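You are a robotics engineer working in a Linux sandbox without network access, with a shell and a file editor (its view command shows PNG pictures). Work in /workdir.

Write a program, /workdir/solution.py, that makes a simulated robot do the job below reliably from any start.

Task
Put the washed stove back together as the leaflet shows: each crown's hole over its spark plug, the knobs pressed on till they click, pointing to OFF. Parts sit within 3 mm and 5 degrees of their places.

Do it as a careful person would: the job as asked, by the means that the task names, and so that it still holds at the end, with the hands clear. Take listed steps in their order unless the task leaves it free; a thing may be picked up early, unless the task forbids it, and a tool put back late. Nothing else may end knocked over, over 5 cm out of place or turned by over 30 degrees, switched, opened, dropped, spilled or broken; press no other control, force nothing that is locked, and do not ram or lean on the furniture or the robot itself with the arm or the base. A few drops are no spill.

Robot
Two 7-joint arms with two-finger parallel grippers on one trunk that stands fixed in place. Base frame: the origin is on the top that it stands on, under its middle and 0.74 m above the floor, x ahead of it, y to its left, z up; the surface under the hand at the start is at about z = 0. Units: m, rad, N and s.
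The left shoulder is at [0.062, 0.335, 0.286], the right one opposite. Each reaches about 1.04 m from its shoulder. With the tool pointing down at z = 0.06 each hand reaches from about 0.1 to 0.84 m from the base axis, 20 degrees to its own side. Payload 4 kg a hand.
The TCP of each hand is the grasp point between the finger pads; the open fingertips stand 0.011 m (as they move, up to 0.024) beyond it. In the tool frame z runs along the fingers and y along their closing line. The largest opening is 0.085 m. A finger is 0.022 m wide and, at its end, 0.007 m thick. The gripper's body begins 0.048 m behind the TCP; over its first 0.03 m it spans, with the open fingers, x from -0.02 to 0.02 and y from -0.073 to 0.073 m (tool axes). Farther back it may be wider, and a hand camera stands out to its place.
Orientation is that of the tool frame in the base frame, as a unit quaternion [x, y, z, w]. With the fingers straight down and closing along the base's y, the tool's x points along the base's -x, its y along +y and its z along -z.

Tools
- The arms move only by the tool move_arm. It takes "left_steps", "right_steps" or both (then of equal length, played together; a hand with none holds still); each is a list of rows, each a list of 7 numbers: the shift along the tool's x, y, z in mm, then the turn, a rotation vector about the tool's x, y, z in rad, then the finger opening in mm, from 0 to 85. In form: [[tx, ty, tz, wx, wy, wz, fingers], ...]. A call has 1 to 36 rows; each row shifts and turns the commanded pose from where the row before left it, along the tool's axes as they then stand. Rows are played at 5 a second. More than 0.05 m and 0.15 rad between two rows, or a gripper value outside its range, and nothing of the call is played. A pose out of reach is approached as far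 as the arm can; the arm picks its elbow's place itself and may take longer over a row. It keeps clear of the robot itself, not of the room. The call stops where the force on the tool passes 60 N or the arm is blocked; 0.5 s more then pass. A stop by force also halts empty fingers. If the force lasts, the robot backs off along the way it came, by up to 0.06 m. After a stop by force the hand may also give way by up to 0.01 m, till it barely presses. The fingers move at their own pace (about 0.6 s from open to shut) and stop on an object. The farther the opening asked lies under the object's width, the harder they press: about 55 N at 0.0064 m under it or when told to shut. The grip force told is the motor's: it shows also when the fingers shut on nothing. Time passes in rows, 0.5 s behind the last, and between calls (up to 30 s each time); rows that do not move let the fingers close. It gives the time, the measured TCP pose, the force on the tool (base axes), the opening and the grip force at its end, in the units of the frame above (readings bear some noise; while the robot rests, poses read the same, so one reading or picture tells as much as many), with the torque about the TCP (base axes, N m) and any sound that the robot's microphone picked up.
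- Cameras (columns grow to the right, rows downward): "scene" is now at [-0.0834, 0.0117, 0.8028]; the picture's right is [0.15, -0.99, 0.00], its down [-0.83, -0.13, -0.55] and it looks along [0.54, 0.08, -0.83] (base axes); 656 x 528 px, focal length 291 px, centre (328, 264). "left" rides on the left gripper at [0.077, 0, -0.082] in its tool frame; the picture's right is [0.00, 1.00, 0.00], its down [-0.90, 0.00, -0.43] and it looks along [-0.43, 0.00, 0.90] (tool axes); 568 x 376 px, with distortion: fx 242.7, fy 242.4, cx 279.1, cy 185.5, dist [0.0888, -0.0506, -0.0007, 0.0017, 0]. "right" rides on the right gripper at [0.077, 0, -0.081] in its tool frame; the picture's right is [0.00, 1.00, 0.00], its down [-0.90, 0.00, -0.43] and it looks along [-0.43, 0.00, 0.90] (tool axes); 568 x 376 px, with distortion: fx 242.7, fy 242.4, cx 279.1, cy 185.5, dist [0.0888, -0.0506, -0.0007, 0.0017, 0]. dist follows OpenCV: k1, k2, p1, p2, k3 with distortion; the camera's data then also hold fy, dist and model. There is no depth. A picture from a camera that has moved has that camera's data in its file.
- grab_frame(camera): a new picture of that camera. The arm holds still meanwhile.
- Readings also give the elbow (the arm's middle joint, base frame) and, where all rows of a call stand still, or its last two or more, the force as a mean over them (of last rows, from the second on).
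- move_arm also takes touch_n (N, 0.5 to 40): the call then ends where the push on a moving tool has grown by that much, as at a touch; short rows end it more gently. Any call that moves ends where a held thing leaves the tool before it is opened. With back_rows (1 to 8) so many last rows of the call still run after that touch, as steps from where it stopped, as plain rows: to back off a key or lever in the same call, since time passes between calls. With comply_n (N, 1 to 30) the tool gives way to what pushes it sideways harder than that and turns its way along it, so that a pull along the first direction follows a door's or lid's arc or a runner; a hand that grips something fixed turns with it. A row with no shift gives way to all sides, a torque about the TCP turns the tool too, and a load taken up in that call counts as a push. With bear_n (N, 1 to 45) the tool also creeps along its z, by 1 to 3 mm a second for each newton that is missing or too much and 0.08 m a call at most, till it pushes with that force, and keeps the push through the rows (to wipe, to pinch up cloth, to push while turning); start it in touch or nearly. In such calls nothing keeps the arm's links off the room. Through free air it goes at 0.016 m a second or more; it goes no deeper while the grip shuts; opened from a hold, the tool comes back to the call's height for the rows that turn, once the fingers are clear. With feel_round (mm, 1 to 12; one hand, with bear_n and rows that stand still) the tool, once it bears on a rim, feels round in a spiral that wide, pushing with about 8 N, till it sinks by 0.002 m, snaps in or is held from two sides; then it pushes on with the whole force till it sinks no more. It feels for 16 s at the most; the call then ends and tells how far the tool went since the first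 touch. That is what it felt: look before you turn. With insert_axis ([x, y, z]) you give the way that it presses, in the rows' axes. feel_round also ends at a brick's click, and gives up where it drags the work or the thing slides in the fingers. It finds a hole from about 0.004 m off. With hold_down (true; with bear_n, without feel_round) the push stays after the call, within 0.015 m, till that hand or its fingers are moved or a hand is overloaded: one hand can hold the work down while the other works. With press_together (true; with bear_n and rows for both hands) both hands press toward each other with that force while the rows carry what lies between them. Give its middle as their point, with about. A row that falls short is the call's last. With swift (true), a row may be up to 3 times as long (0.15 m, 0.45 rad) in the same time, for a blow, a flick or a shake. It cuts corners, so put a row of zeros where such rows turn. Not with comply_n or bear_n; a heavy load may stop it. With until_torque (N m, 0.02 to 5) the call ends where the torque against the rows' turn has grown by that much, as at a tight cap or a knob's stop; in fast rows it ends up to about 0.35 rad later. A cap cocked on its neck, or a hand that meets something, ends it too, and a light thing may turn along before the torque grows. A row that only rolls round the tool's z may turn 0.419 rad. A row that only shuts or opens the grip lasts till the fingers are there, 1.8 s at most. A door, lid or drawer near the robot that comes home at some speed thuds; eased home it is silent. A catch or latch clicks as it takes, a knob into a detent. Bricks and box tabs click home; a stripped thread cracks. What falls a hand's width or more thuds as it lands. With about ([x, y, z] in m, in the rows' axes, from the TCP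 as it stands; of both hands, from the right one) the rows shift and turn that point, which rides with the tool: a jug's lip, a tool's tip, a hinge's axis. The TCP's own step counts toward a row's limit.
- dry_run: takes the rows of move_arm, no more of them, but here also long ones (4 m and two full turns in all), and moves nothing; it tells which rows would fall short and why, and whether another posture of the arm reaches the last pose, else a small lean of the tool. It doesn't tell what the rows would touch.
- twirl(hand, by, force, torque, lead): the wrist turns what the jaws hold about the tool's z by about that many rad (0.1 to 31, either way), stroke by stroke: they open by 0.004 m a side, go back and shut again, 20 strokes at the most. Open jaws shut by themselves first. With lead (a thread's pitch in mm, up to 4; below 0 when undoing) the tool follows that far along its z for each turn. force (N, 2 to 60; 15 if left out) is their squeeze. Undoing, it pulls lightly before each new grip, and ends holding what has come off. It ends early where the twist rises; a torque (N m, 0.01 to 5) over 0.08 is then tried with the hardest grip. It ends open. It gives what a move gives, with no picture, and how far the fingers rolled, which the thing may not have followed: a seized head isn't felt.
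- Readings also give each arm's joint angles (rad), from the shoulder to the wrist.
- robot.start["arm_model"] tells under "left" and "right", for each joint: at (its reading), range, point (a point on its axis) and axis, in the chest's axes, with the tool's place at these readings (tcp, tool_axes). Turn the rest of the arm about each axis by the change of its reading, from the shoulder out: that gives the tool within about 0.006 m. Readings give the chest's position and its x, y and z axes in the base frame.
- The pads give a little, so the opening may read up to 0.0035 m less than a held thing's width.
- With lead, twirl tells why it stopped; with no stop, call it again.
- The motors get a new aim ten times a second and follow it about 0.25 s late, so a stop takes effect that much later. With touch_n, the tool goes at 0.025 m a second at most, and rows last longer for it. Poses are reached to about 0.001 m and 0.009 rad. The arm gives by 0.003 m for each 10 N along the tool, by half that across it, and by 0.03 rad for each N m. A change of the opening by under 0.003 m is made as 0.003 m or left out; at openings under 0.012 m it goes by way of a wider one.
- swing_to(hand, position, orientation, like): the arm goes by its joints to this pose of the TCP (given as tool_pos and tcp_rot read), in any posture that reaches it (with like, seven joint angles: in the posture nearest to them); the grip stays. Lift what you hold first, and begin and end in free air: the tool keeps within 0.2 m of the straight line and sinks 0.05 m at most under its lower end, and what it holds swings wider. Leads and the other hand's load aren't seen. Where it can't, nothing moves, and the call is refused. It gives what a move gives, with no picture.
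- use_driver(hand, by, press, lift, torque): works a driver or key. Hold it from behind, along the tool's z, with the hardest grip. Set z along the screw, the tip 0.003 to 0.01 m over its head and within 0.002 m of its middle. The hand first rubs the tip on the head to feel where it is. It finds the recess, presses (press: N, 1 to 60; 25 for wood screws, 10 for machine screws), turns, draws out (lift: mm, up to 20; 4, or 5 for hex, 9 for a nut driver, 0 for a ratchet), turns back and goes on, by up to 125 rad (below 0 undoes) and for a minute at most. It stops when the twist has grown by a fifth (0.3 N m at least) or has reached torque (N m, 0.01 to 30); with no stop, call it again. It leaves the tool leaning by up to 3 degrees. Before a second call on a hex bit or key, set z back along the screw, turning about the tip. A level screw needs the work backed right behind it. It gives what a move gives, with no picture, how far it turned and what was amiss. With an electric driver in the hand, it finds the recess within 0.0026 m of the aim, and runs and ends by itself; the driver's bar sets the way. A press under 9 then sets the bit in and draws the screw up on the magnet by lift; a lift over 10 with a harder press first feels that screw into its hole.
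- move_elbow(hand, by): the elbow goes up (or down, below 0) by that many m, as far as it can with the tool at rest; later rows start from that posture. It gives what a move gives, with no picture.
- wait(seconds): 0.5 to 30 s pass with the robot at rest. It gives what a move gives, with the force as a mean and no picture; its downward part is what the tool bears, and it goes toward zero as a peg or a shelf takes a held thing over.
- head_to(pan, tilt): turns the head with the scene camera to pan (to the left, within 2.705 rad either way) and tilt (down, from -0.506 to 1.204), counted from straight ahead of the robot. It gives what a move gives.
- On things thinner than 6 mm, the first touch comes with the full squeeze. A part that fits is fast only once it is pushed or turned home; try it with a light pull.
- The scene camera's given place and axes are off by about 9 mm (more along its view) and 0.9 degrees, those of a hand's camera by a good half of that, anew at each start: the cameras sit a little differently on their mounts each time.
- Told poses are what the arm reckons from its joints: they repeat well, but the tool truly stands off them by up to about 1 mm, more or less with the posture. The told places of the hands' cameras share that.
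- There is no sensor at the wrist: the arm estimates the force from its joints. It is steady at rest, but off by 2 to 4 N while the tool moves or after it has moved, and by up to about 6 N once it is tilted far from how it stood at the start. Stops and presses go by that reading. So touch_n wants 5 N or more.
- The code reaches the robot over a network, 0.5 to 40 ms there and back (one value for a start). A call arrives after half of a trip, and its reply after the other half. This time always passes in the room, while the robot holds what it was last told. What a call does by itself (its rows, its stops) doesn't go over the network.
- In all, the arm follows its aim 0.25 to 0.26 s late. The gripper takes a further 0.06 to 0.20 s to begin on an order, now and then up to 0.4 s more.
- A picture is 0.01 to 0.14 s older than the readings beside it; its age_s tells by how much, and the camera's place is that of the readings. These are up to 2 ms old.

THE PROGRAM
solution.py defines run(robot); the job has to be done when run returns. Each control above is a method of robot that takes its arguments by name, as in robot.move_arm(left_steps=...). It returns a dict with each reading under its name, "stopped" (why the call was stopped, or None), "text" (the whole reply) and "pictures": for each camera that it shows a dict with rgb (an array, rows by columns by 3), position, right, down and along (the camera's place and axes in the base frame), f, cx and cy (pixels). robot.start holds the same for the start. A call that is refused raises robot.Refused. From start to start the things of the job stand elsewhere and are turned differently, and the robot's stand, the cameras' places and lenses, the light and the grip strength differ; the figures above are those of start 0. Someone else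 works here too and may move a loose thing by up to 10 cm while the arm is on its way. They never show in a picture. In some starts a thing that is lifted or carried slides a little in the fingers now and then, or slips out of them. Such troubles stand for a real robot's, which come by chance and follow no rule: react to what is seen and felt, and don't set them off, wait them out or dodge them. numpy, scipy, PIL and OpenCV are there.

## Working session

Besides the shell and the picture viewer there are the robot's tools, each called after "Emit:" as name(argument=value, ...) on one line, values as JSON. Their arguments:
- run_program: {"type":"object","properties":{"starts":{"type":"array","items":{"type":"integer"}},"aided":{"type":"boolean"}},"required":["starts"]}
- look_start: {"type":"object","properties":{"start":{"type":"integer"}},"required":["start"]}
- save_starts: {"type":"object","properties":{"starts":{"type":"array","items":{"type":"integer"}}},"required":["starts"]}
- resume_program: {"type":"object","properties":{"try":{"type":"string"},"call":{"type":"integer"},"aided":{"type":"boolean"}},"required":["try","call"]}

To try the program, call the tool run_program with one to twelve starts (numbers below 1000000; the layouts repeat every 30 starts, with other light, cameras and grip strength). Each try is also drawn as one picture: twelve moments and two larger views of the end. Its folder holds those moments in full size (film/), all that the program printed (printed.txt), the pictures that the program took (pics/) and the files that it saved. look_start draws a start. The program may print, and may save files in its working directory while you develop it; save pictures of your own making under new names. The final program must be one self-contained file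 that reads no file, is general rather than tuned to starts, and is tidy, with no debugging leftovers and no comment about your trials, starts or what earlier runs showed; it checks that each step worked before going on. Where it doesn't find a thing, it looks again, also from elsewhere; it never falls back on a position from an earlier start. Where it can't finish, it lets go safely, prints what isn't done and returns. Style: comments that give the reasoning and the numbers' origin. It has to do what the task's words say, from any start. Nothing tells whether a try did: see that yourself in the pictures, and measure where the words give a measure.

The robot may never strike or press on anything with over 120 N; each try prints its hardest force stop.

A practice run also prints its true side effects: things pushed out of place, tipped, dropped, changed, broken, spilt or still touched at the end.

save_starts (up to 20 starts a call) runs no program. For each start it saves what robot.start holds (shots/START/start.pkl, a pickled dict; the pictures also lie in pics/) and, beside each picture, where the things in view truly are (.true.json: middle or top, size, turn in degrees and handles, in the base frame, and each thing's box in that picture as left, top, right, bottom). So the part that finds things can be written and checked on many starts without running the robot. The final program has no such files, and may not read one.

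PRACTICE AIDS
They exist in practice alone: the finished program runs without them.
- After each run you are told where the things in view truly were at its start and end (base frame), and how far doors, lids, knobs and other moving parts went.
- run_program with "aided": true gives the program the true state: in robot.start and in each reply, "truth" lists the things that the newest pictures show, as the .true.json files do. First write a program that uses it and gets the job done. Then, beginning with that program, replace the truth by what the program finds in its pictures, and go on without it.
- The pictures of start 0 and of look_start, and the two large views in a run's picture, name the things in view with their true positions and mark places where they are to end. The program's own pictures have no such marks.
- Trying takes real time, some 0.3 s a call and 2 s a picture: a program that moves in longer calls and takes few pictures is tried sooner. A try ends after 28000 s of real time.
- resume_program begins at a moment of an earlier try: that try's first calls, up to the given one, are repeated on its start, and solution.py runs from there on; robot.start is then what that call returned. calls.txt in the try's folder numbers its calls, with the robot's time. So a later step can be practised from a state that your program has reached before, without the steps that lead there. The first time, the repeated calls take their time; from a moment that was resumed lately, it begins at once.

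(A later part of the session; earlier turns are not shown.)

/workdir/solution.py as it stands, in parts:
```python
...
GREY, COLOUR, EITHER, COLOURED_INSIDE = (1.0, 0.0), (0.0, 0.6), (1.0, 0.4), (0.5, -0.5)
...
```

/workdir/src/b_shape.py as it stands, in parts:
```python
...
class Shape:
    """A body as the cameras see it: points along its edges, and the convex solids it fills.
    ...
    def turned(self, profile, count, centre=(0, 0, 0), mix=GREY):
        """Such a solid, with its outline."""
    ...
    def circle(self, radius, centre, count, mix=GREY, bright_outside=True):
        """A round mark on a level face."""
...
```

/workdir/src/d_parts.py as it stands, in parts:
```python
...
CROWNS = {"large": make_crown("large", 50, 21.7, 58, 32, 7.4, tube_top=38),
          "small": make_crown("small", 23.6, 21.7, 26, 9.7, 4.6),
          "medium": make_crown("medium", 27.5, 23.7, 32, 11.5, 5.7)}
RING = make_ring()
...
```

```bash
cd /workdir; cat src/i_job.py dev/harness.py dev/lib.py
```

```text
# -------------------------------------------------------------------------------------- the job

LOOK, HOVER = 75.0, 35.0    # heights over a grasp for the first close look, and for the last
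HEADROOM = 15.0
ATTEMPTS = 8                # for each part


class Job:
    def __init__(self, robot):
        self.robot = robot
        self.arms = [Arm(robot, "left", 1), Arm(robot, "right", -1)]
        self.arm = self.arms[0]     # the one at work; the other is at rest
        self.scene = None
        self.lost_at = None         # where a part was last known to be, while it is missing

    # -- getting about

    def travel(self, target, load=None):
        """Moves to a pose: straight if the way is free, else up, over and down."""
        arm, terrain = self.arm, self.scene.terrain()
        points = np.vstack(hand_cloud(round(max(arm.width, arm.opening))))
        pace = {}
        if load is not None:
            points, pace = np.vstack([points, load]), dict(step=25, swing=0.1)
        way = [arm.tool, *arm.route([arm.tool, target], 12, 0.1)]
        lacking = np.array([HEADROOM - terrain.clearance(carry(tool, points), RAIL_HEIGHT)[1]
                            for tool in way])
        stops = [target]
        if lacking.max() > 0:
            height = max(tool[2, 3] + max(lack, 0) for tool, lack in zip(way, lacking))
            stops = [raised(end, height - end[2, 3]) for end in (arm.tool, target)] + stops
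        arm.glide(*stops, **pace)

    def use(self, arm):
        if arm is not self.arm:
            self.travel(self.arm.rest)
            self.arm = arm
        arm.lift_elbow()

    def is_free(self, arm, tool, terrain):
        points = carry(tool, np.vstack(hand_cloud(OPEN)))
        return arm.strain(tool) < np.inf and terrain.clearance(points)[1] > HEADROOM

    def look_at(self, point, distance=320, slant=25, others=()):
        """A view of a point, about `slant` degrees from the vertical and from another side than
        the other views, by the arm that gets it most easily; None if neither does."""
        options = []
        for arm, *angles in itertools.product(self.arms, range(-24, 13, 12), range(-24, 25, 12),
                                              range(-120, 121, 30)):
            tool = arm.aimed(point, distance, *angles)
            sight = (tool @ arm.mount)[:3, 2]
            likeness = [unit(sight[:2]) @ unit((point - view.pose[:3, 3])[:2]) for view in others]
            cost = (arm.strain(tool) + 3 * tilt(tool @ pose(axes=DOWN)) + 8 * max([0.2, *likeness])
                    + abs(np.arccos(-sight[2]) / DEG - slant) / 3 + 3 * (arm is not self.arm)
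                    + np.linalg.norm(point - arm.shoulder) / 100)
            options.append((cost, arm, tool))
        terrain = self.scene.terrain()
        for _, arm, tool in sorted(options, key=lambda option: option[0]):
            if self.is_free(arm, tool, terrain):
                self.use(arm)
                arm.opening = OPEN
                self.travel(tool)
                return arm.look()
        return None

    # -- getting to know the stove and the cameras

    def first_sight(self):
        """The stove's rough pose: from the first pictures, or else from high over the table."""
        views = [View(self.robot.start["pictures"][arm.name], arm.tool, arm.width, np.eye(4))
                 for arm in self.arms]
        for arm in self.arms:
            arm.unwind()
        for fit in filter(None, map(find_stove, views)):
            return fit.pose
        for arm, bearing in itertools.product(self.arms, (-0.6, 0.1, -1.1)):
            arm.glide(arm.tool_at([arm.side * bearing, 400, 340, 0, 0, 0]))
            fit = find_stove(arm.look())
            arm.glide(raised(arm.rest, 90))
            if fit:
                return fit.pose
        raise Setback("the stove isn't to be seen")

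    def calibrate_camera(self, arm):
        """Looks at the bare stove from several sides; the camera's mount is off by up to 15 mm."""
        self.use(arm)
        terrain, middle, sights = self.scene.terrain(), carry(self.scene.stove, (-45, 5, 0)), []
        for angles in ((0, 0, 70), (-22, 0, 35), (0, 18, 0), (0, -18, 0), (-22, 0, -35), (0, 0, -70)):
            tool = arm.aimed(middle, 260, *angles)
            if self.is_free(arm, tool, terrain):
                self.travel(tool)
                view = arm.look()
                fit = find_stove(view)
                if fit:
                    sights.append((view, fit))
        if len(sights) < 3:
            raise Setback(f"the {arm.name} camera saw the stove too seldom")
        arm.mount_error, self.scene.stove = calibrate(sights)

    def prepare(self):
        self.scene = Scene(levelled(self.first_sight()))
        for arm in self.arms:
            self.calibrate_camera(arm)
            for x in (60, -120):
                self.survey(carry(self.scene.stove, (x, arm.side * 380 + 15, -PLATE_HEIGHT)))

    # -- finding a part

    def survey(self, point):
        view = self.look_at(point)
        if view:
            self.scene.update(view, also_on_stove=self.lost_at is not None)

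    def locate(self, kind):
        """The loose part of a kind to take next. If none is known, the whole table is searched."""
        stove = self.scene.stove
        points = [] if self.lost_at is None else [self.lost_at]
        points += [arm.shoulder * (1, 1, 0) + turn(Z * arm.side * bearing * DEG) @ X * 150
                   for arm in self.arms for bearing in (110, 35, -40)]
        points += [carry(stove, (x, y, -PLATE_HEIGHT)) for x, y in
                   ((-230, 0), (-100, -370), (80, -370), (-20, -600), (-100, 400), (80, 400), (0, 620))]
        points += [carry(stove, (-40, y, 0)) for y in (100, -80)]
        for point in points:
            if self.scene.known(kind):
                break
            self.survey(point)
        known = self.scene.known(kind)
        if not known:
            raise Setback("it isn't to be seen")
        self.lost_at = None
        # Of the knobs, the one on the left comes first, while its arm has all stems to choose from.
        return max(known, key=lambda s: (s.pose[2, 3] > 45, s.pose[1, 3]))

    # -- taking it

    def choose(self, part, arms):
        """The plans for a part. If it is hard to bring it straight to its place, it may be put
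        down between the stems and taken anew, in another grip or by the other arm."""
        scene, kind = self.scene, part.kind
        terrain = scene.terrain(but=part)
        goals = [Goal(at, place, 0) for place in scene.empty if place.kind is kind
                 for at in alike(scene.stove @ place.at, kind.period)]
        found = plans(arms, kind, part.pose, goals, terrain)
        if not found or (found[0].cost > 9 and part.pose[2, 3] < 45):
            stopovers = []
            for y in (66, -60):
                spot = scene.stove @ pose((-118, y, 0)) @ pose(axes=goals[0].place.at[:3, :3])
                onward = plans(self.arms, kind, spot, goals, terrain)
                stopovers += [Goal(at, None, 5 + plan.cost + np.linalg.norm(offset(at, spot)[3:]))
                              for plan in onward[:1] for at in alike(spot, 0)]
            found += plans(arms, kind, part.pose, stopovers, terrain) if stopovers else []
        if not found:
            raise Setback("no grip reaches it")
        return sorted(found, key=lambda plan: plan.cost)

    def feasible(self, options):
        """The first of the plans that the arm itself finds within reach."""
        for plan in options[:4] + options[4::5][:8]:
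            take, give = plan.start @ plan.hold.tool, plan.goal.pose @ plan.hold.tool
            top = give[2, 3] + 70
            if self.arm.can_reach(raised(take, HOVER), take, raised(take, top - take[2, 3]),
                                  raised(give, 70), give):
                return plan
        return options[0]

    def pick_up(self, kind):
        """Takes a part. It is looked at twice on the way down, since it may have been moved."""
        scene, part = self.scene, self.locate(kind)
        self.lost_at = part.pose[:3, 3]
        plan = self.choose(part, self.arms)[0]
        self.use(plan.arm)
        arm = self.arm
        arm.opening = OPEN
        self.travel(raised(plan.start @ plan.hold.tool, LOOK))
        views = [arm.look()]
        part = self.find_again(views[0], part)
        part = part._replace(pose=measure(kind, [scene.around(views[0], part.pose)], part.pose).pose)
        scene.loose = [part if s.view is part.view and apart(s.pose, part.pose) < 10 else s
                       for s in scene.loose]
        plan = self.feasible(self.choose(part, [arm]))
        arm.opening = plan.hold.width + SPARE
        self.travel(raised(plan.start @ plan.hold.tool, HOVER))
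        views.append(arm.look())
        if confirm(scene.around(views[1], part.pose), kind, part.pose).score < 0.4:
            scene.update(views[1])
            raise Setback("it isn't where it was")
        fit = measure(kind, [scene.around(view, part.pose) for view in views], plan.start)
        if fit.score < 0.5 or np.linalg.norm(offset(fit.pose, plan.start) / MISSED) > 1.5:
            scene.update(views[1])
            raise Setback("the two looks at it disagree")
        take = fit.pose @ plan.hold.tool
        if arm.feel([raised(take, HOVER - 5), take], 5, 10):
            if arm.tool[2, 3] > take[2, 3] + 4:
                raise Setback("the fingers met something on the way down")
            arm.glide(raised(arm.tool, fingertip(plan.hold.width) - fingertip(arm.opening) + 1))
        arm.grip(0)
        if abs(arm.width - plan.hold.width) > 3:
            arm.grip(plan.hold.width + SPARE)
            raise Setback("the fingers didn't close on it rightly")
        scene.forget(part)
        self.lost_at = None
        return plan._replace(start=fit.pose)

    def find_again(self, view, part):
        self.scene.update(view, also_on_stove=part.pose[2, 3] > 45)
        for sighting in self.scene.loose:
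            if sighting.kind is part.kind and sighting.view.told is view.told \
                    and apart(sighting.pose, part.pose) < 30:
                return sighting
        self.scene.forget(part)
        raise Setback("it isn't where it was")

    # -- putting it in its place

    def in_hand(self, view, kind, held):
        """The held part's pose in the tool frame. It can only have slid along the pads."""
        expected = view.tool @ held
        pads = carry(view.tool, Z * 17) - expected[:3, 3]
        belief = firmness((3, 0.7, 3), (1.5, 5, 1.5), view.tool[:3, :3], pads)
        fit = Fit(kind.shape, [view], expected, belief, reaches=(4, 3, 2, 2) if kind.rough else
                  (8, 6, 4, 3, 2, 2))
        return fit

    def set_down(self, kind, plan):
        """Lowers the held part onto its goal until it touches, and lets go if it sits there."""
        arm, scene, goal = self.arm, self.scene, plan.goal
        held, on_stove = inverse(plan.hold.tool), inverse(scene.stove) @ goal.pose
        self.travel(raised(goal.pose, kind.hover) @ plan.hold.tool,
                    carry(held, np.vstack(kind.shape.solids)))
        for _ in range(6):
            view = arm.look()
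            if arm.width < plan.hold.width / 2:
                raise Setback("it slipped out of the fingers")
            at = self.in_hand(view, kind, held).pose
            held = inverse(view.tool) @ at
            target = scene.see_stove(view, (kind.shape.solids, at)).pose @ on_stove
            above = raised(target, kind.hover) @ inverse(held)
            if np.linalg.norm(offset(above, arm.tool) / MISSED) < 1:
                arm.clicked = False
                arm.feel([above, raised(above, -kind.hover - 8)], 2, 8)
                if (arm.tool @ held)[2, 3] - target[2, 3] < (4 if kind is KNOB else 2.5):
                    break
            arm.glide(above, step=10)
        else:
            raise Setback("it doesn't go into its place")
        if kind is KNOB and goal.place:
            for force in (30, 45):
                if not arm.clicked:
                    arm.press(force)
        at = arm.tool @ held
        arm.grip(plan.hold.width + SPARE)
        arm.glide(raised(arm.tool, 50), step=20)
        return at

    def inspect(self, place, view):
        middle, views = carry(self.scene.stove @ place.at, Z * 5), []
        for _ in range(2 if place.kind in CAPS.values() else 0):
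            views.append(self.look_at(middle, 210, 48, views))

    def install(self, kind):
        for _ in range(ATTEMPTS):
            plan = None
            try:
                plan = self.pick_up(kind)
                at = self.set_down(kind, plan)
                view = self.arm.look()
                if plan.goal.place:
                    self.scene.fill(plan.goal.place)
                    self.inspect(plan.goal.place, view)
                    return True
                self.scene.loose.append(Sighting(kind, at, 1.0, view))
            except Setback as setback:
                print(f"{kind.name}: {setback}")
                self.withdraw(kind, plan)
        return False

    def withdraw(self, kind, plan):
        """Gets the hand empty and clear after a setback."""
        arm = self.arm
        if plan and arm.opening == 0:
            self.lost_at = arm.tool[:3, 3] * (1, 1, 0)
            if arm.width > plan.hold.width / 2:
                back = plan.start @ plan.hold.tool
                try:
                    self.travel(raised(back, 30), carry(inverse(plan.hold.tool), np.vstack(kind.shape.solids)))
                    arm.feel([raised(back, -8)], 2, 8)
                except Setback:
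                    pass
                self.lost_at = arm.tool[:3, 3] * (1, 1, 0)
            arm.grip(plan.hold.width + SPARE)
        try:
            arm.glide(raised(arm.tool, 50), step=20)
        except Setback:
            arm.unwind()

    def run(self):
        self.prepare()
        while self.scene.empty:
            if not self.install(self.scene.empty[0].kind):
                break
        for y in (90, -90):
            views = []
            for _ in range(2):
                views.append(self.look_at(carry(self.scene.stove, (-50, y, 20)), 260, 40, views))
        self.travel(self.arm.rest)
        print("not done:", [place.kind.name for place in self.scene.empty])


def run(robot):
    Job(robot).run()


# ======================= DEV HARNESS =======================
import pickle as _pk, sys as _sys, time as _time, traceback as _tb
np.set_printoptions(suppress=True, linewidth=200, precision=1)
_LOG = []
_REC = []
def dbg(*a):
    _LOG.append(' '.join(str(x) for x in a))
def _p6(at):
    return f"[{at[0,3]:.1f} {at[1,3]:.1f} {at[2,3]:.1f} h{heading(at)/DEG:.1f} t{tilt(at)/DEG:.1f}]"
def _o6(a, b):
    o = offset(a, b); return f"({o[0]:.1f} {o[1]:.1f} {o[2]:.1f} | {o[3]/DEG:.1f} {o[4]/DEG:.1f} {o[5]/DEG:.1f})"
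class _Spy:
    def __init__(s, robot):
        s.r = robot; s.start = robot.start; s.Refused = robot.Refused; s.n = 0; s.truth = robot.start.get('truth') or []; s.t = 0
        _REC.append(('start', {}, {k: v for k, v in robot.start.items()}))
    def __getattr__(s, name):
        def call(**k):
            s.n += 1
            try: r = getattr(s.r, name)(**k)
            except s.Refused as e:
                dbg(f'#{s.n} {name} REFUSED {e}'); _REC.append((name, k, str(e))); raise
            slim = {kk: v for kk, v in r.items() if kk != 'pictures'}
            slim['pictures'] = {c: {a: b for a, b in p.items() if a != 'rgb'} for c, p in (r.get('pictures') or {}).items()}
            _REC.append((name, k, slim))
            s.t = r.get('t', s.t)
            if name == 'grab_frame':
                s.truth = r.get('truth') or []; dbg(f'#{s.n} pic {k["camera"]}')
            elif name == 'dry_run':
                if 'fall short' in r['text']: dbg(f'#{s.n} dry', r['text'][:260])
            else:
                h = k.get('hand') or ('left' if 'left_steps' in k else 'right')
                extra = [l[:150] for l in r['text'].split('\n') if not l.startswith(('t:', 'left_', 'right_', 'chest', 'head'))]
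                opt = {a: b for a, b in k.items() if a in ('touch_n', 'bear_n', 'feel_round', 'by')}
                dbg(f"#{s.n} {name[:9]} {h[0]} t{r['t']} n{len(k.get(h+'_steps', []))}", opt or '', np.array(r[h+'_tool_pos'])*1000, 'F', r[h+'_contact_force'], 'w', round(r[h+'_gripper_width']*1000, 1), 'q', np.degrees(r[h+'_joint angles']).round().astype(int).tolist(), extra or '')
            return r
        return call
def _tr(kind, at=None):
    T = [t for t in _SPY.truth if t['name'].replace('stove ', '') == kind.name or (kind is STOVE and t['name'] == 'table stove')]
    if not T: return ''
    if at is not None: T.sort(key=lambda t: np.hypot(*(np.array(t['centre'][:2])*1000-at[:2, 3])))
    t = T[0]; yaw = t['yaw'] + (90 if kind in (KNOB, STOVE) else 45 if 'trivet' in kind.name else 0)
    if at is None: return f"TRUE {np.array(t['centre'])*1000} h{yaw} t{t['tilt']}"
    mid = carry(at, (-31.1, 12.7, -19.7) if kind is STOVE else Z*kind.height/2)
    return f"ERR {mid-np.array(t['centre'])*1000} dh {wrap(heading(at)-yaw*DEG, kind.period or 1e-9)/DEG:.1f} tilt {tilt(at)/DEG:.1f}/{t['tilt']}"
def _wrap(owner, name, after):
    f = owner[name] if isinstance(owner, dict) else getattr(owner, name)
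    def g(*a, **k):
        r = f(*a, **k)
        try: after(r, *a, **k)
        except Exception: dbg('LOGERR', _tb.format_exc()[-300:])
        return r
    if isinstance(owner, dict): owner[name] = g
    else: setattr(owner, name, g)
_wrap(globals(), 'calibrate', lambda r, sights: dbg('  CALIB n', len(sights), [round(f.score, 2) for _, f in sights], _o6(r[0], np.eye(4)), _p6(r[1]), _tr(STOVE, r[1]), [_o6(v.told@r[0]@inverse(v.pose)@f.pose, r[1]) for v, f in sights]))
_wrap(globals(), 'measure', lambda r, kind, views, start: dbg('  MEASURE', kind.name, len(views), _p6(r.pose), f's{r.score:.2f} n{r.count}', _tr(kind, r.pose)))
_wrap(Scene, 'update', lambda r, s, view, **k: dbg('  LOOSE', '; '.join(f"{'*' if x.view.told is view.told else ''}{x.kind.name} {x.pose[:3,3].round().astype(int).tolist()} {x.score:.2f}" for x in s.loose)))
_wrap(Scene, 'see_stove', lambda r, s, view, *a: dbg('  STOVE', _o6(r.pose, s.stove), f's{r.score:.2f} n{r.count}'))
_wrap(Job, 'in_hand', lambda r, s, view, kind, held: dbg('  INHAND', kind.name, _o6(inverse(view.tool)@r.pose, held), f's{r.score:.2f} n{r.count}', _tr(kind, r.pose)))
_pl = lambda p: f"c{p.cost:.1f} {p.arm.name} pitch {p.hold.pitch} w{p.hold.width} roll {p.arm.stance(p.start@p.hold.tool)[5]/DEG:.0f}->{p.arm.stance(p.goal.pose@p.hold.tool)[5]/DEG:.0f} goal {_p6(p.goal.pose)} {'' if p.goal.place else 'STOPOVER'}"
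_wrap(Job, 'choose', lambda r, s, part, arms: dbg('  PLAN', part.kind.name, len(r), _pl(r[0])))
_wrap(Job, 'feasible', lambda r, s, o: r is o[0] or dbg('  OTHER PLAN', _pl(r)))
_wrap(Job, 'set_down', lambda r, s, kind, plan: dbg('  SET', kind.name, _o6(r, plan.goal.pose), 'click', s.arm.clicked))
def _filled(r, s, place): dbg('  FILLED', place.kind.name, _tr(place.kind, s.stove@place.at))
_wrap(Scene, 'fill', _filled)
_install = Job.install
def _inst(s, kind):
    dbg('=====', kind.name, f't{_SPY.t}'); return _install(s, kind)
Job.install = _inst
_print = print
def print(*a): dbg('!!', *a); _print(*a)
_run = run
def run(robot):
    global _SPY
    _SPY = _Spy(robot)
    try: _run(_SPY)
    except Exception: dbg(_tb.format_exc()); _print(_tb.format_exc()[-600:])
    finally:
        if getattr(robot, 'offline', None) is not True:
            open('log.txt', 'w').write('\n'.join(_LOG)+'\n'); _pk.dump(_REC, open('rec.pkl', 'wb'))
import sys,json,pickle,glob,time,numpy as np,cv2
def load(names='abc'):
    g={}
    for f in sorted(glob.glob('/workdir/src/*.py')):
        if f.split('/')[-1][0] in names: exec(compile(open(f).read(),f,'exec'),g)
    return g
def loadpic(f):
    d=json.load(open(f[:-4]+'.json')); d['rgb']=cv2.imread(f)[...,::-1].copy(); return d
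def mount(G,h):
    d=pickle.load(open('/workdir/shots/0/start.pkl','rb')); p=d['pictures'][h]
    from scipy.spatial.transform import Rotation as R
    T=G['pose'](np.array(d[h+'_tool_pos'])*1000,R.from_quat(d[h+'_tcp_rot']).as_matrix())
    u,_,v=np.linalg.svd(np.array([p[k] for k in('right','down','along')]).T)
    return G['inverse'](T)@G['pose'](np.array(p['position'])*1000,u@v)
def old(G,run,n,h,w=85):
    c=pickle.load(open('/workdir/dev/corr0.pkl','rb'))[h]; p=loadpic(f'/workdir/runs/{run:03d}_start0/pics/{n:03d}_{h}.png')
    u,_,v=np.linalg.svd(np.array([p[k] for k in('right','down','along')]).T)
    tool=G['pose'](np.array(p['position'])*1000,u@v)@G['inverse'](mount(G,h))
    v=G['View'](p,tool,w,G['pose'](c[:3]*1000,G['turn'](c[3:6]))); v.name=f'{run}/{n}'; return v
def draw(G,v,items=(),sc=2,crop=None,mask=True,gamma=0.7,size=None):
    im=(255*(v.colour[...,::-1]/255)**gamma).astype(np.uint8)
    if crop is not None:
        c=v.project(np.array(crop[0],float)); r=crop[1]*v.focal[0]/max(20,((crop[0]-v.pose[:3,3])@v.pose[:3,2])); S=size or 400; sc=S/2/r; o=c-r; W=H=S
    else: o=np.zeros(2); H,W=int(im.shape[0]*sc),int(im.shape[1]*sc)
    M=np.array([[sc,0,-o[0]*sc],[0,sc,-o[1]*sc]]); im=cv2.warpAffine(im,M,(W,H),flags=cv2.INTER_CUBIC)
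    if mask:
        m=cv2.warpAffine(v.hidden*255,M,(W,H))>127; cs,_=cv2.findContours(m.astype(np.uint8),cv2.RETR_LIST,cv2.CHAIN_APPROX_NONE); cv2.drawContours(im,cs,-1,(255,120,0),1)
    for sh,at in items:
        P,px,n,g=v.edges(sh,at); f,c=v.steps(sh.mix[P],px,n,2)
        for u,ff,cc in zip(px,f,c):
            cv2.circle(im,tuple(((u-o)*sc).round().astype(int).tolist()),1,(0,255,0) if abs(ff+.35)<1 and cc>.06 else (0,0,255),-1)
    im=im[::-1,::-1].copy(); cv2.putText(im,getattr(v,'name',''),(3,14),0,.5,(0,255,255)); return im
def sheet(ims,cols,out='/workdir/m.png'):
    h=max(i.shape[0] for i in ims);w=max(i.shape[1] for i in ims)
    ims=[cv2.copyMakeBorder(i,0,h-i.shape[0],0,w-i.shape[1],0) for i in ims]
    while len(ims)%cols: ims.append(np.zeros_like(ims[0]))
    cv2.imwrite(out,np.vstack([np.hstack(ims[i:i+cols]) for i in range(0,len(ims),cols)]))
_LK={}
def looks(run):
    if run not in _LK: _LK[run]=pickle.load(open(f'/workdir/runs/{run}/looks.pkl','rb'))
    return _LK[run]
def view_of(G,l):
    v=G['View'](loadpic(l['file']),l['tool'],l['width'],l['mount']); v.name=l['file'].split('/')[-3].replace('start','')+'#%d'%l['call']; v.l=l; return v
def look(G,run,call): return view_of(G,next(l for l in looks(run) if l['call']==call))
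def kind_of(G,name): return next(k for k in G['KINDS'] if k.name==name.replace('stove ',''))
def true_parts(G,l):
    """(kind, pose, tilt) by the truth; tilt direction unknown, so level."""
    out=[]
    for t in l['truth']:
        n=t['name'].replace('stove ','')
        if n in [k.name for k in G['KINDS']]:
            k=kind_of(G,n); yaw=t['yaw']+(90 if n=='knob' else 45 if 'trivet' in n else 0)
            out.append((k,G['pose'](np.array(t['centre'])*1000-(0,0,k.height/2),G['turn']((0,0,np.radians(yaw)))),t['tilt']))
    return out
def scene_of(G,l):
    sc=G['Scene'](l['stove'])
    for n,at in l['filled']: sc.fill(next(p for p in sc.empty if p.kind.name==n and np.allclose(p.at[:2,3],at[:2,3])))
    sc.loose=[G['Sighting'](kind_of(G,n),at,s,None) for n,at,s in l['loose']]
    return sc
```

View /workdir/start0/pics/000_scene.png

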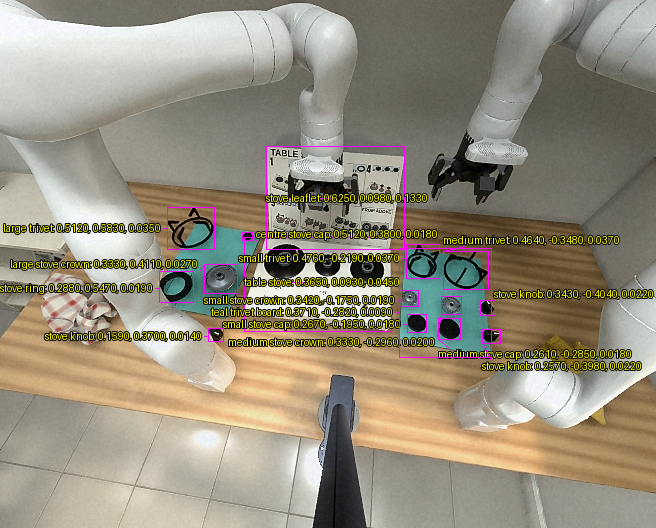

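```bash
cd /workdir; cat dev/ev1.py dev/variants.py dev/replay.py dev/lg.py dev/st.py; ls runs/010_start1 runs/010_start1/film; cat dev/v4.py
```

```text
# confirm-scores from the true poses, and errors, for loose parts in all survey / close views
from lib import *
import collections
np.set_printoptions(precision=2,suppress=True,linewidth=200)
def dataset(G,pat='010',fn=('look_at','pick_up')):
    D=[]
    for run in sorted(glob.glob(f'/workdir/runs/{pat}_*')):
        run=run.split('/')[-1]
        for l in looks(run):
            if l['stack'][0] in fn and 'inspect' not in l['stack'] and l['stack'][1]!='run': D.append(l)
    return D
def items(G,l):
    v=view_of(G,l); sc=scene_of(G,l); P=true_parts(G,l); out=[]
    for k,at,t in P:
        if t>1 or at[2,3]>45: continue
        r=sc.beside_stove(v)
        if G['in_sight'](r,G['Sighting'](k,at,1,None)): out.append((k,at,r))
    return out
if __name__=='__main__':
    G=load('abcdefghi'); V=eval(open('variants.py').read().split('#--')[1],{**G,**(lambda g:(exec(open('variants.py').read().split('#--')[0],g),g)[1])(dict(G))})
    S=collections.defaultdict(list)
    for l in dataset(G):
        for k,at,r in items(G,l):
            d=np.linalg.norm(r.pose[:3,3]-at[:3,3])
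            for name,(kn,sh) in V.items():
                if kn!=k.name: continue
                f=G['Fit'](sh,[r],at,G['firmness'](3,(2,2,8)))
                S[name,'near' if d<230 else 'far'].append([f.score,*G['offset'](f.pose,at)[:3],G['tilt'](f.pose)*57.3])
    for k in sorted(S,key=lambda k:(k[1],V[k[0]][0],k[0])):
        a=np.array(S[k]); print(f'{k[0]:16}{k[1]:5}',len(a),'score',np.percentile(a[:,0],[0,2,5,20,50]),'dz',np.percentile(a[:,3],[2,16,50,84,98]).round(1),'xy',np.percentile(np.hypot(a[:,1],a[:,2]),[50,98]).round(1),'tilt',np.percentile(a[:,4],[50,98]).round(1))
def cap(r,mode,mix,z=4.9,dr=0.5):
    if mode=='old': return Shape().turned([(0,1.2),(r,1.2),(r-.5,4.9),(0,6.5)],48,mix=mix)
    s=Shape().circle(r-dr,Z*z,48,mix)
    return s.fill([(0,1.2),(r,1.2),(r-.5,4.9),(0,6.5)])
def knob(mix,st,top=False):
    shape = Shape().turned([(0, 0), (18.1, 0), (18.1, 8.2), (0, 8.2)], 36,mix=mix)
    shape.slab([(-17.4, 8.2), (17.4, 8.2), (16.9, 25.5), (15.6, 26.8), (-15.6, 26.8), (-16.9, 25.5)],11.0,mix=mix)
    for side in (-1, 1):
        shape.stroke((3, side * 1.2, 26.8), (15.5, side * 1.2, 26.8), -side * Y,mix=st)
        shape.stroke((9.25 + side * 6.25, -1.2, 26.8), (9.25 + side * 6.25, 1.2, 26.8), -side * X,mix=st)
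    return shape
#--
{**{f'{n[:3]} {m} {mn}':(n+' cap',cap(r,m,mx)) for n,r in (('centre',16.6),('small',27),('medium',30)) for m,mn,mx in (('old','G',GREY),('top','E',EITHER),('top','GL',GLOSSY))},
 'knob old':('knob',knob(GREY,GREY)),'knob E':('knob',knob(EITHER,STRIPE)),'knob GL':('knob',knob(GLOSSY,STRIPE)),'knob GL2':('knob',knob((1,1,0,0),STRIPE)),'knob GL3':('knob',knob((1,.7,.4,0),STRIPE)),
 **{k.name:(k.name,k.rough or k.shape) for k in (*CROWNS.values(),RING,*TRIVETS.values())}}
"""Replays a run's own solution.py against its recorded replies; writes looks.pkl (state at each picture)."""
import sys,pickle,glob,json,cv2,numpy as np,os,time,inspect
class End(BaseException): pass
class Fake:
    offline=True
    class Refused(Exception): pass
    def __init__(s,run):
        s.R=pickle.load(open(run+'/rec.pkl','rb')); s.i=0; s.start=s.R[0][2]
        s.files=iter(sorted(f for f in glob.glob(run+'/pics/*.png') if not os.path.basename(f).startswith('000')))
    def __getattr__(s,name):
        def call(**k):
            s.i+=1
            if s.i>=len(s.R) or s.R[s.i][0]!=name: raise End(f'diverged at {s.i} {name}')
            r=s.R[s.i][2]
            if isinstance(r,str): raise s.Refused(r)
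            if name=='grab_frame':
                s.file=next(s.files); p=r['pictures'][k['camera']]; p['rgb']=cv2.imread(s.file)[...,::-1].copy()
                assert np.allclose(json.load(open(s.file[:-4]+'.json'))['position'],p['position'],atol=2e-4)
            return r
        return call
def replay(run):
    G={}; exec(compile(open(run+'/solution.py').read(),'sol','exec'),G); F=Fake(run); L=[]; look=G['Arm'].look
    def spy(arm):
        v=look(arm); fr=sys._getframe(1); sc=fr.f_locals['self'].scene; st=[]; kind=None
        while fr: 
            st.append(fr.f_code.co_name); kind=kind or fr.f_locals.get('kind'); fr=fr.f_back
        loc=sys._getframe(1).f_locals; plan=loc.get('plan')
        L.append(dict(call=F.i,file=F.file,hand=arm.name,tool=arm.tool,width=arm.width,mount=arm.mount_error,stack=st[:4],kind=kind and kind.name,
            truth=F.R[F.i][2].get('truth'),stove=sc and sc.stove,filled=sc and [(p.kind.name,p.at) for p in sc.filled],loose=sc and [(s.kind.name,s.pose,s.score) for s in sc.loose],
            held=loc.get('held'),hold=plan and plan.hold.tool,pitch=plan and plan.hold.pitch,goal=plan and plan.goal.pose))
        return v
    G['Arm'].look=spy; G['_print']=lambda *a:None; t=time.process_time()
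    try: G['run'](F)
    except End as e: print(e)
    print(run,len(L),F.i,len(F.R),round(time.process_time()-t)); pickle.dump(L,open(run+'/looks.pkl','wb'))
if __name__=='__main__':
    for run in sys.argv[1:]: replay(os.path.abspath(run))
import sys,re
# lg.py run from to : compact log
run,a,b=sys.argv[1],int(sys.argv[2]),int(sys.argv[3]); n=0; W=int(sys.argv[4]) if len(sys.argv)>4 else 170
for l in open(f'/workdir/runs/{run}/log.txt'):
    if l.startswith('#'): n=int(l[1:].split()[0])
    if a<=n<=b:
        l=re.sub(r'"(left|right) joints allow.*?\]",? ?','',l.rstrip()); l=l.replace('the force on the tool changed by as much as was asked; the commanded pose now lies on','TOUCH').replace('move_arm ','').replace(' []','')
        l=re.sub(r'TOUCH.*','TOUCH',l); l=re.sub(r' +',' ',l)
        if '-q' not in sys.argv: l=re.sub(r' q \[.*?\]','',l)
        print(l[:W])
import re,sys,glob,numpy as np,collections
np.set_printoptions(precision=1,suppress=True,linewidth=200)
fl=lambda s:[float(x) for x in re.findall(r'-?\d+\.?\d*',s)]
S=collections.defaultdict(list)
for f in sorted(glob.glob(f'/workdir/runs/{sys.argv[1]}_*/log.txt')):
    st=f.split('start')[1].split('/')[0]; n=0; pitch=None
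    for l in open(f):
        if l.startswith('#'): n=int(l[1:].split()[0])
        m=re.search(r'PLAN .*pitch (-?\d+)',l)
        if m: pitch=int(m[1])
        m=re.match(r'  INHAND (.*?) \((.*?)\) s(\S+) n(\d+) ERR \[(.*?)\] dh (\S+) tilt (\S+)/(\S+)',l)
        if m:
            o=np.array(fl(m[2]));e=np.array(fl(m[5])); S['H '+m[1]].append([*e,float(m[6]),float(m[3]),int(m[4])])
            if abs(o[:3]).max()>1.5 or abs(o[3:]).max()>2.5 or float(m[3])<0.6 or abs(e[:2]).max()>2.5 or float(m[8])>2: print(st,n,'p',pitch,l.strip()[7:])
        m=re.match(r'  MEASURE (.*?) (\d) \[.*?\] s(\S+) n(\d+) ERR \[(.*?)\] dh (\S+) tilt (\S+)/(\S+)',l)
        if m and m[2]=='2':
            e=np.array(fl(m[5])); S['M '+m[1]].append([*e,float(m[6]),float(m[3]),int(m[4])])
            if abs(e).max()>3 or abs(float(m[6]))>3 or float(m[3])<0.7 or abs(float(m[7])-float(m[8]))>3: print(st,n,l.strip())
for k in sorted(S):
    a=np.array(S[k]); print(f'{k:16}',len(a),'med',np.median(a,0).round(2).tolist(),'mad',(1.5*np.median(abs(a-np.median(a,0)),0)).round(1)[:4])
runs/010_start1:
calls.txt
film
film.png
log.txt
looks.pkl
pics
printed.txt
rec.pkl
solution.py

runs/010_start1/film:
00_0s.png
01_30s.png
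02_52s.png
03_70s.png
04_99s.png
05_127s.png
06_160s.png
07_199s.png
08_251s.png
09_302s.png
10_384s.png
11_464s.png
from ev1 import *
G=load('abcdefghi'); R=collections.defaultdict(list)
for l in dataset(G):
    for k,at,r in items(G,l):
        if k.name in('large crown','small crown','ring','small cap','knob'):
            f=G['Fit'](k.rough or k.shape,[r],at,G['firmness'](3,(.2,.2,8))); R[k.name].append((f.score,r,f.pose,k))
ims=[]
for n in R:
    a=sorted(R[n],key=lambda e:e[0])
    for s,r,at,k in a[:4]+[a[len(a)//4],a[len(a)//2]]:
        r=copy.copy(r) if 0 else r; r.name=r.name.split()[0]+f' {s:.2f}'; ims.append(draw(G,r,[(k.rough or k.shape,at)],crop=(at[:3,3]+(0,0,k.height/2),k.radius*1.35),size=260,gamma=.7))
sheet(ims,6)
```

```bash
cd /workdir/dev; time python3 v4.py
```

```text
real	0m13.972s
user	0m10.790s
sys	0m2.876s
```

View /workdir/m.png

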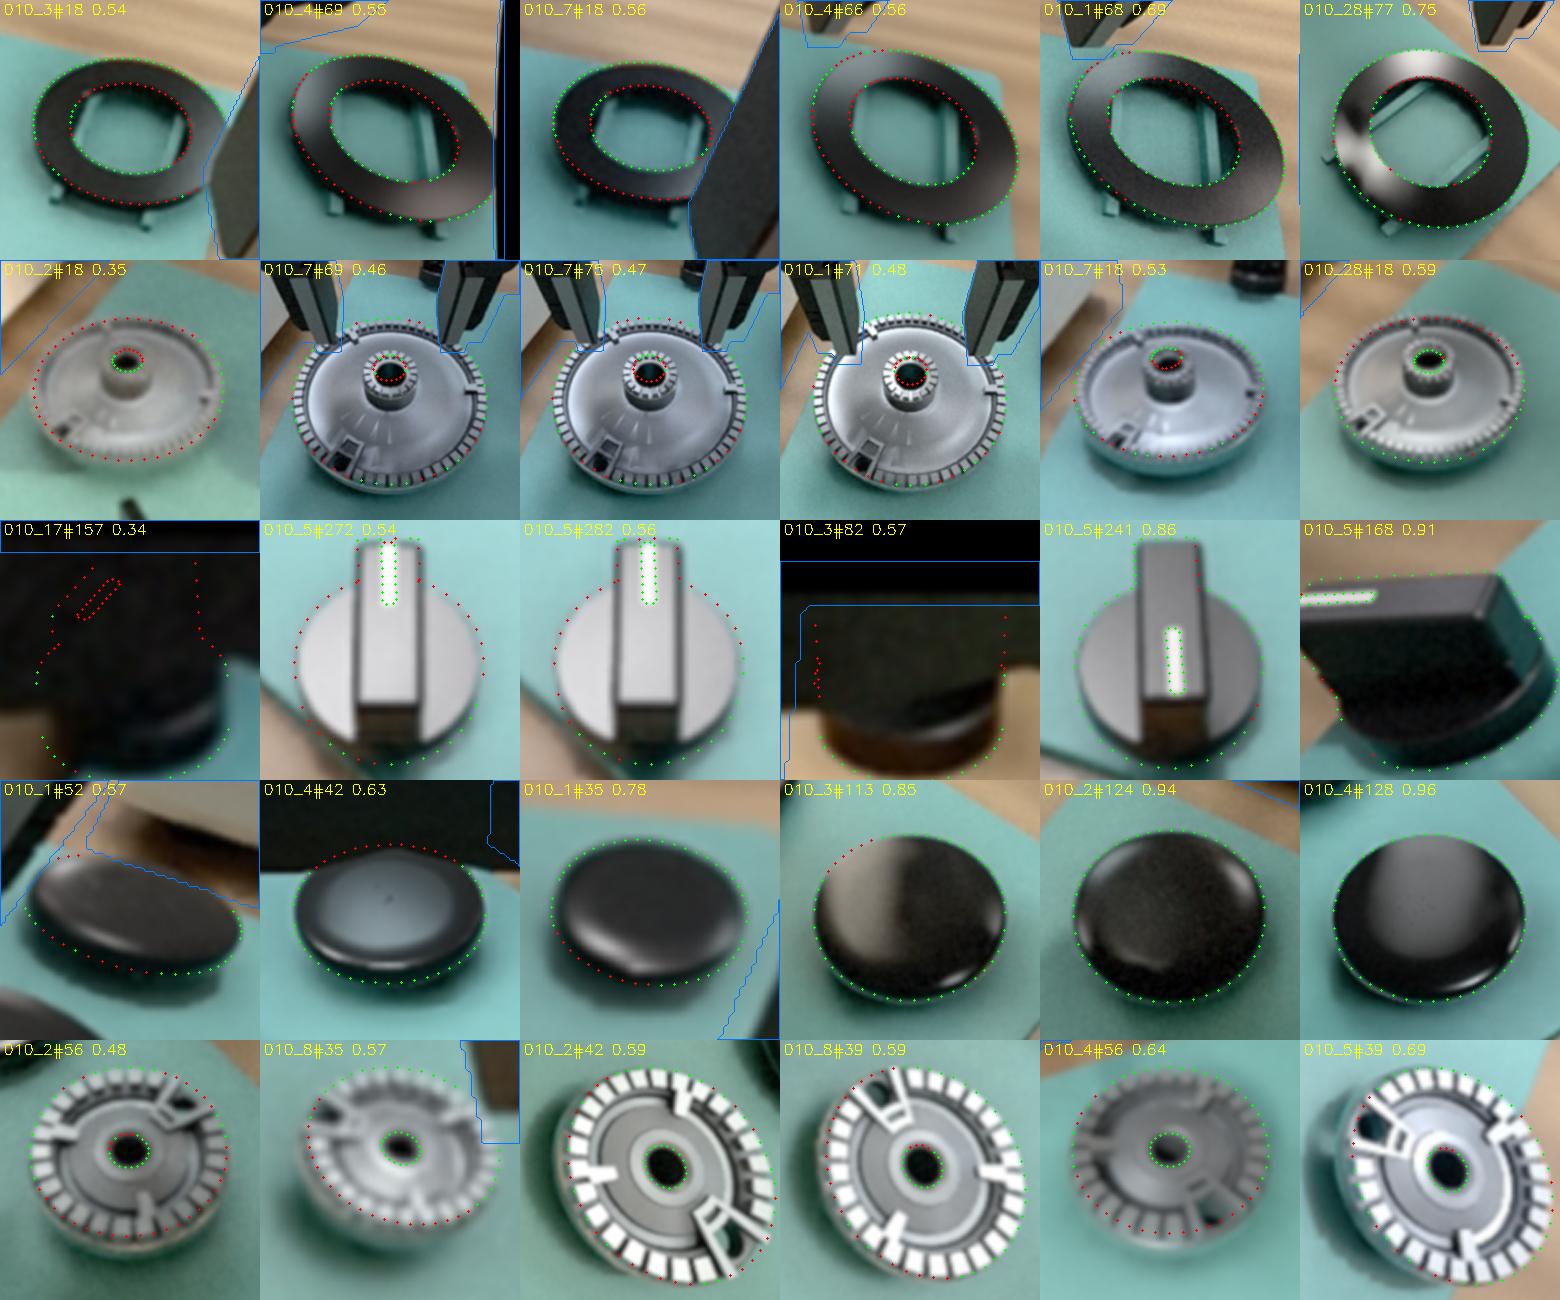

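```bash
cd /workdir/dev; cat > variants.py <<'E'
def crown(radius,top,bore,mouth,h,dr=1.1,mix=COLOUR,far=False):
    s=Shape().turned([(0,top-h),(radius-dr+ (0.6 if h>1 else 0),top-h),(radius-dr,top),(0,top+.01)],48,mix=mix)
    if far:
        k=s.points[:,2]>top-.005
        for a in ('points','along','face','other','mix','is_mark'): setattr(s,a,getattr(s,a)[k])
    return s.circle(bore,Z*mouth,20)
def ring(h,mix,far=False,top=6):
    s=Shape().turned([(32.8,top-h),(53,top-h),(53,top),(32.8,top)],60,mix=mix)
    if far:
        k=s.points[:,2]>top-.005
        for a in ('points','along','face','other','mix','is_mark'): setattr(s,a,getattr(s,a)[k])
    return s
#--
{**{f'{n[0]} h{h} dr{dr} {f}':(n+' crown',crown(r,top,b,m,h,dr,far=f)) for n,r,top,b,m in (('large',50,21.7,7.4,38),('small',23.6,21.7,4.6,19.7)) for h,f in ((3,0),(5,0),(7,0),(5,1)) for dr in (0.3,1.1)},
 **{f'ring h{h} {mn} {f}':('ring',ring(h,mx,f)) for h,f in ((3,0),(4.5,0),(6,0),(5,1)) for mn,mx in (('E',EITHER),('GL',GLOSSY))},
 **{k.name:(k.name,k.rough or k.shape) for k in (*CROWNS.values(),RING)}}
E
time python3 ev1.py
```

```text
l h3 dr0.3 0    far   25 score [0.64 0.65 0.67 0.7  0.73] dz [-2.5 -2.1 -0.8  0.2  0.9] xy [1.3 2.1] tilt [1.8 2.7]
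l h3 dr1.1 0    far   25 score [0.67 0.68 0.68 0.7  0.76] dz [-0.7 -0.1  0.8  1.8  2.2] xy [1.6 2.4] tilt [2.5 3.3]
l h5 dr0.3 0    far   25 score [0.61 0.61 0.62 0.68 0.72] dz [-2.5 -2.1 -0.3  0.4  1.2] xy [1.1 2.1] tilt [0.9 2.6]
l h5 dr0.3 1    far   25 score [0.68 0.68 0.69 0.72 0.77] dz [-1.3 -0.8 -0.3  0.5  1.1] xy [1.5 2.4] tilt [2.3 3. ]
l h5 dr1.1 0    far   25 score [0.63 0.63 0.65 0.69 0.73] dz [-0.3  0.   1.2  1.9  2.3] xy [1.3 2.4] tilt [1.6 3. ]
l h5 dr1.1 1    far   25 score [0.56 0.6  0.65 0.67 0.72] dz [-0.2  0.2  0.9  1.7  2.3] xy [1.8 2.5] tilt [2.6 3.5]
l h7 dr0.3 0    far   25 score [0.59 0.61 0.63 0.66 0.71] dz [-2.2 -1.5 -0.5  0.2  1.1] xy [1.3 2.2] tilt [0.8 2.8]
l h7 dr1.1 0    far   25 score [0.61 0.62 0.64 0.67 0.7 ] dz [-0.1  0.   0.9  1.7  2.3] xy [1.  2.2] tilt [0.7 3. ]
large crown     far   25 score [0.63 0.63 0.64 0.7  0.76] dz [-0.1  0.9  1.6  2.6  3.4] xy [2.7 3.9] tilt [3.3 3.8]
medium crown    far   24 score [0.64 0.66 0.68 0.74 0.78] dz [-1.5 -0.5 -0.1  1.   2.9] xy [1.3 2.6] tilt [0.5 1.9]
ring            far   41 score [0.55 0.55 0.55 0.61 0.71] dz [-0.4  0.5  1.   1.6  2.3] xy [1.3 4.1] tilt [0.5 3.6]
ring h3 E 0     far   41 score [0.51 0.53 0.54 0.57 0.63] dz [-0.3  0.3  1.1  1.6  2.4] xy [1.  1.9] tilt [0.4 1.6]
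ring h3 GL 0    far   41 score [0.54 0.55 0.56 0.61 0.67] dz [-0.7  0.2  0.8  1.5  2.3] xy [1.1 2.1] tilt [0.5 1.1]
ring h4.5 E 0   far   41 score [0.55 0.55 0.56 0.6  0.64] dz [-0.2  0.4  1.2  1.7  2.2] xy [1.1 1.9] tilt [0.3 0.9]
ring h4.5 GL 0  far   41 score [0.58 0.59 0.59 0.6  0.66] dz [-0.7  0.2  0.9  1.5  2.2] xy [1.1 1.9] tilt [0.4 1.1]
ring h5 E 1     far   41 score [0.79 0.8  0.81 0.85 0.88] dz [-0.3  0.3  0.9  1.5  2.1] xy [1.  1.7] tilt [0.4 1.1]
ring h5 GL 1    far   41 score [0.83 0.84 0.85 0.87 0.9 ] dz [-0.6  0.2  0.8  1.4  2. ] xy [1.  1.7] tilt [0.4 1.6]
ring h6 E 0     far   41 score [0.56 0.58 0.59 0.62 0.68] dz [-0.2  0.6  1.2  1.6  2.1] xy [1.  1.7] tilt [0.3 0.8]
ring h6 GL 0    far   41 score [0.6  0.6  0.61 0.63 0.7 ] dz [-0.6  0.3  1.   1.4  1.9] xy [1.  1.7] tilt [0.3 1.3]
s h3 dr0.3 0    far   17 score [0.64 0.65 0.67 0.74 0.8 ] dz [-3.1 -2.4 -1.2 -0.8 -0.4] xy [0.8 2. ] tilt [0.4 1.5]
s h3 dr1.1 0    far   17 score [0.63 0.65 0.68 0.73 0.8 ] dz [-0.2 -0.   0.7  2.3  2.7] xy [1. 2.] tilt [0.4 1.9]
s h5 dr0.3 0    far   17 score [0.7  0.7  0.7  0.76 0.8 ] dz [-2.8 -2.5 -1.4 -0.9 -0.5] xy [0.9 2. ] tilt [0.3 0.7]
s h5 dr0.3 1    far   17 score [0.7  0.74 0.8  0.85 0.88] dz [-1.5 -1.3 -1.  -0.6 -0.4] xy [0.9 2. ] tilt [0.4 1.2]
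s h5 dr1.1 0    far   17 score [0.68 0.69 0.7  0.77 0.81] dz [-0.1  0.1  0.9  2.7  3.2] xy [1. 2.] tilt [0.4 1. ]
s h5 dr1.1 1    far   17 score [0.72 0.76 0.82 0.87 0.91] dz [-0.3  0.3  0.5  1.1  1.6] xy [0.9 1.8] tilt [0.2 0.5]
s h7 dr0.3 0    far   17 score [0.64 0.66 0.69 0.74 0.8 ] dz [-3.  -2.4 -1.8 -1.1 -0.7] xy [0.9 2. ] tilt [0.5 1.9]
s h7 dr1.1 0    far   17 score [0.71 0.71 0.72 0.78 0.82] dz [-0.3  0.1  0.4  2.8  3.7] xy [0.9 2.1] tilt [0.3 0.9]
small crown     far   17 score [0.57 0.59 0.63 0.7  0.73] dz [-0.1  0.9  2.   2.8  3.2] xy [1.  2.1] tilt [0.6 1.2]
l h3 dr0.3 0    near  27 score [0.49 0.58 0.66 0.68 0.77] dz [-3.  -2.2 -1.7 -1.1 -0.6] xy [1.  2.4] tilt [2.6 3. ]
l h3 dr1.1 0    near  27 score [0.49 0.51 0.56 0.67 0.77] dz [-1.3 -0.2  0.7  1.1  1.9] xy [1.2 2.2] tilt [2.8 3.2]
l h5 dr0.3 0    near  27 score [0.52 0.52 0.52 0.66 0.75] dz [-2.6 -2.1 -1.7 -0.9 -0.2] xy [0.9 2.2] tilt [2.5 2.9]
l h5 dr0.3 1    near  27 score [0.55 0.63 0.7  0.78 0.83] dz [-1.6 -1.1 -0.8 -0.2  0.3] xy [1.  2.3] tilt [2.3 2.6]
l h5 dr1.1 0    near  27 score [0.53 0.53 0.54 0.63 0.75] dz [-0.6 -0.1  0.6  1.4  2. ] xy [1.1 2.4] tilt [2.7 3.1]
l h5 dr1.1 1    near  27 score [0.57 0.62 0.66 0.74 0.82] dz [0.3 0.4 1.1 1.4 2.5] xy [1.4 2.8] tilt [2.6 3. ]
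l h7 dr0.3 0    near  27 score [0.53 0.55 0.56 0.65 0.73] dz [-2.5 -2.1 -1.7 -0.7  0.1] xy [0.9 2.1] tilt [2.6 2.9]
l h7 dr1.1 0    near  27 score [0.55 0.56 0.58 0.62 0.73] dz [-0.7 -0.2  0.6  1.4  2. ] xy [1.  2.2] tilt [2.8 3.2]
large crown     near  27 score [0.51 0.52 0.53 0.72 0.76] dz [0.6 0.9 1.5 2.5 3.3] xy [1.6 3. ] tilt [2.5 2.8]
medium crown    near  24 score [0.61 0.62 0.62 0.64 0.69] dz [-3.4 -3.1 -2.3 -1.2  1. ] xy [1.  2.6] tilt [0.6 1.7]
ring            near  39 score [0.6  0.6  0.61 0.72 0.81] dz [0.3 0.8 1.  1.2 1.8] xy [1.1 1.9] tilt [0.2 0.9]
ring h3 E 0     near  39 score [0.52 0.53 0.53 0.61 0.69] dz [0.  0.7 0.9 1.2 1.5] xy [1.1 1.8] tilt [0.3 0.9]
ring h3 GL 0    near  39 score [0.51 0.53 0.55 0.61 0.68] dz [-0.4  0.5  0.8  1.1  1.5] xy [1.2 2.1] tilt [0.4 1.1]
ring h4.5 E 0   near  39 score [0.53 0.54 0.56 0.6  0.67] dz [0.1 0.6 0.8 1.1 1.6] xy [1.1 1.9] tilt [0.3 0.9]
ring h4.5 GL 0  near  39 score [0.52 0.55 0.57 0.61 0.68] dz [0.1 0.5 0.7 1.  1.4] xy [1.1 1.9] tilt [0.3 1.1]
ring h5 E 1     near  39 score [0.79 0.8  0.8  0.86 0.91] dz [0.3 0.6 0.9 1.1 1.5] xy [1.2 1.8] tilt [0.3 0.8]
ring h5 GL 1    near  39 score [0.82 0.84 0.85 0.88 0.94] dz [0.2 0.5 0.7 1.1 1.4] xy [1.2 1.9] tilt [0.3 1. ]
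ring h6 E 0     near  39 score [0.55 0.55 0.56 0.61 0.68] dz [0.5 0.7 0.9 1.2 1.7] xy [1.1 1.9] tilt [0.3 1.2]
ring h6 GL 0    near  39 score [0.55 0.56 0.57 0.61 0.67] dz [0.4 0.6 0.8 1.2 1.5] xy [1.1 1.9] tilt [0.3 1.4]
s h3 dr0.3 0    near  41 score [0.48 0.5  0.5  0.56 0.61] dz [-6.9 -3.3 -2.  -0.8 -0. ] xy [1.1 2.5] tilt [0.6 2.8]
s h3 dr1.1 0    near  41 score [0.5  0.51 0.51 0.57 0.61] dz [-3.3 -2.1  0.   1.5  3. ] xy [1.4 3.1] tilt [0.9 2.2]
s h5 dr0.3 0    near  41 score [0.52 0.53 0.56 0.61 0.67] dz [-7.4 -3.3 -2.3 -1.3 -0.6] xy [1.  2.4] tilt [0.5 3.5]
s h5 dr0.3 1    near  41 score [0.6  0.62 0.66 0.71 0.75] dz [-4.7 -3.9 -3.2 -2.3 -1.7] xy [1.1 2. ] tilt [0.6 1.7]
s h5 dr1.1 0    near  41 score [0.39 0.49 0.53 0.61 0.68] dz [-4.  -1.   0.6  1.8  3.2] xy [1.5 2.6] tilt [0.7 2.3]
s h5 dr1.1 1    near  41 score [0.67 0.67 0.69 0.77 0.8 ] dz [-2.8 -1.9 -0.5  0.3  1. ] xy [1.1 2.1] tilt [0.5 1. ]
s h7 dr0.3 0    near  41 score [0.55 0.55 0.61 0.65 0.71] dz [-4.9 -4.2 -3.4 -2.  -1.2] xy [1.1 2.5] tilt [0.7 2.1]
s h7 dr1.1 0    near  41 score [0.48 0.5  0.57 0.65 0.71] dz [-4.8 -1.6 -0.1  1.5  2.7] xy [1.4 2.7] tilt [0.5 2.3]
small crown     near  41 score [0.49 0.56 0.59 0.62 0.67] dz [-2.4 -1.5 -0.5  0.5  0.7] xy [1.2 2.2] tilt [0.5 1. ]
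real	0m17.631s
user	0m15.610s
sys	0m1.102s
```

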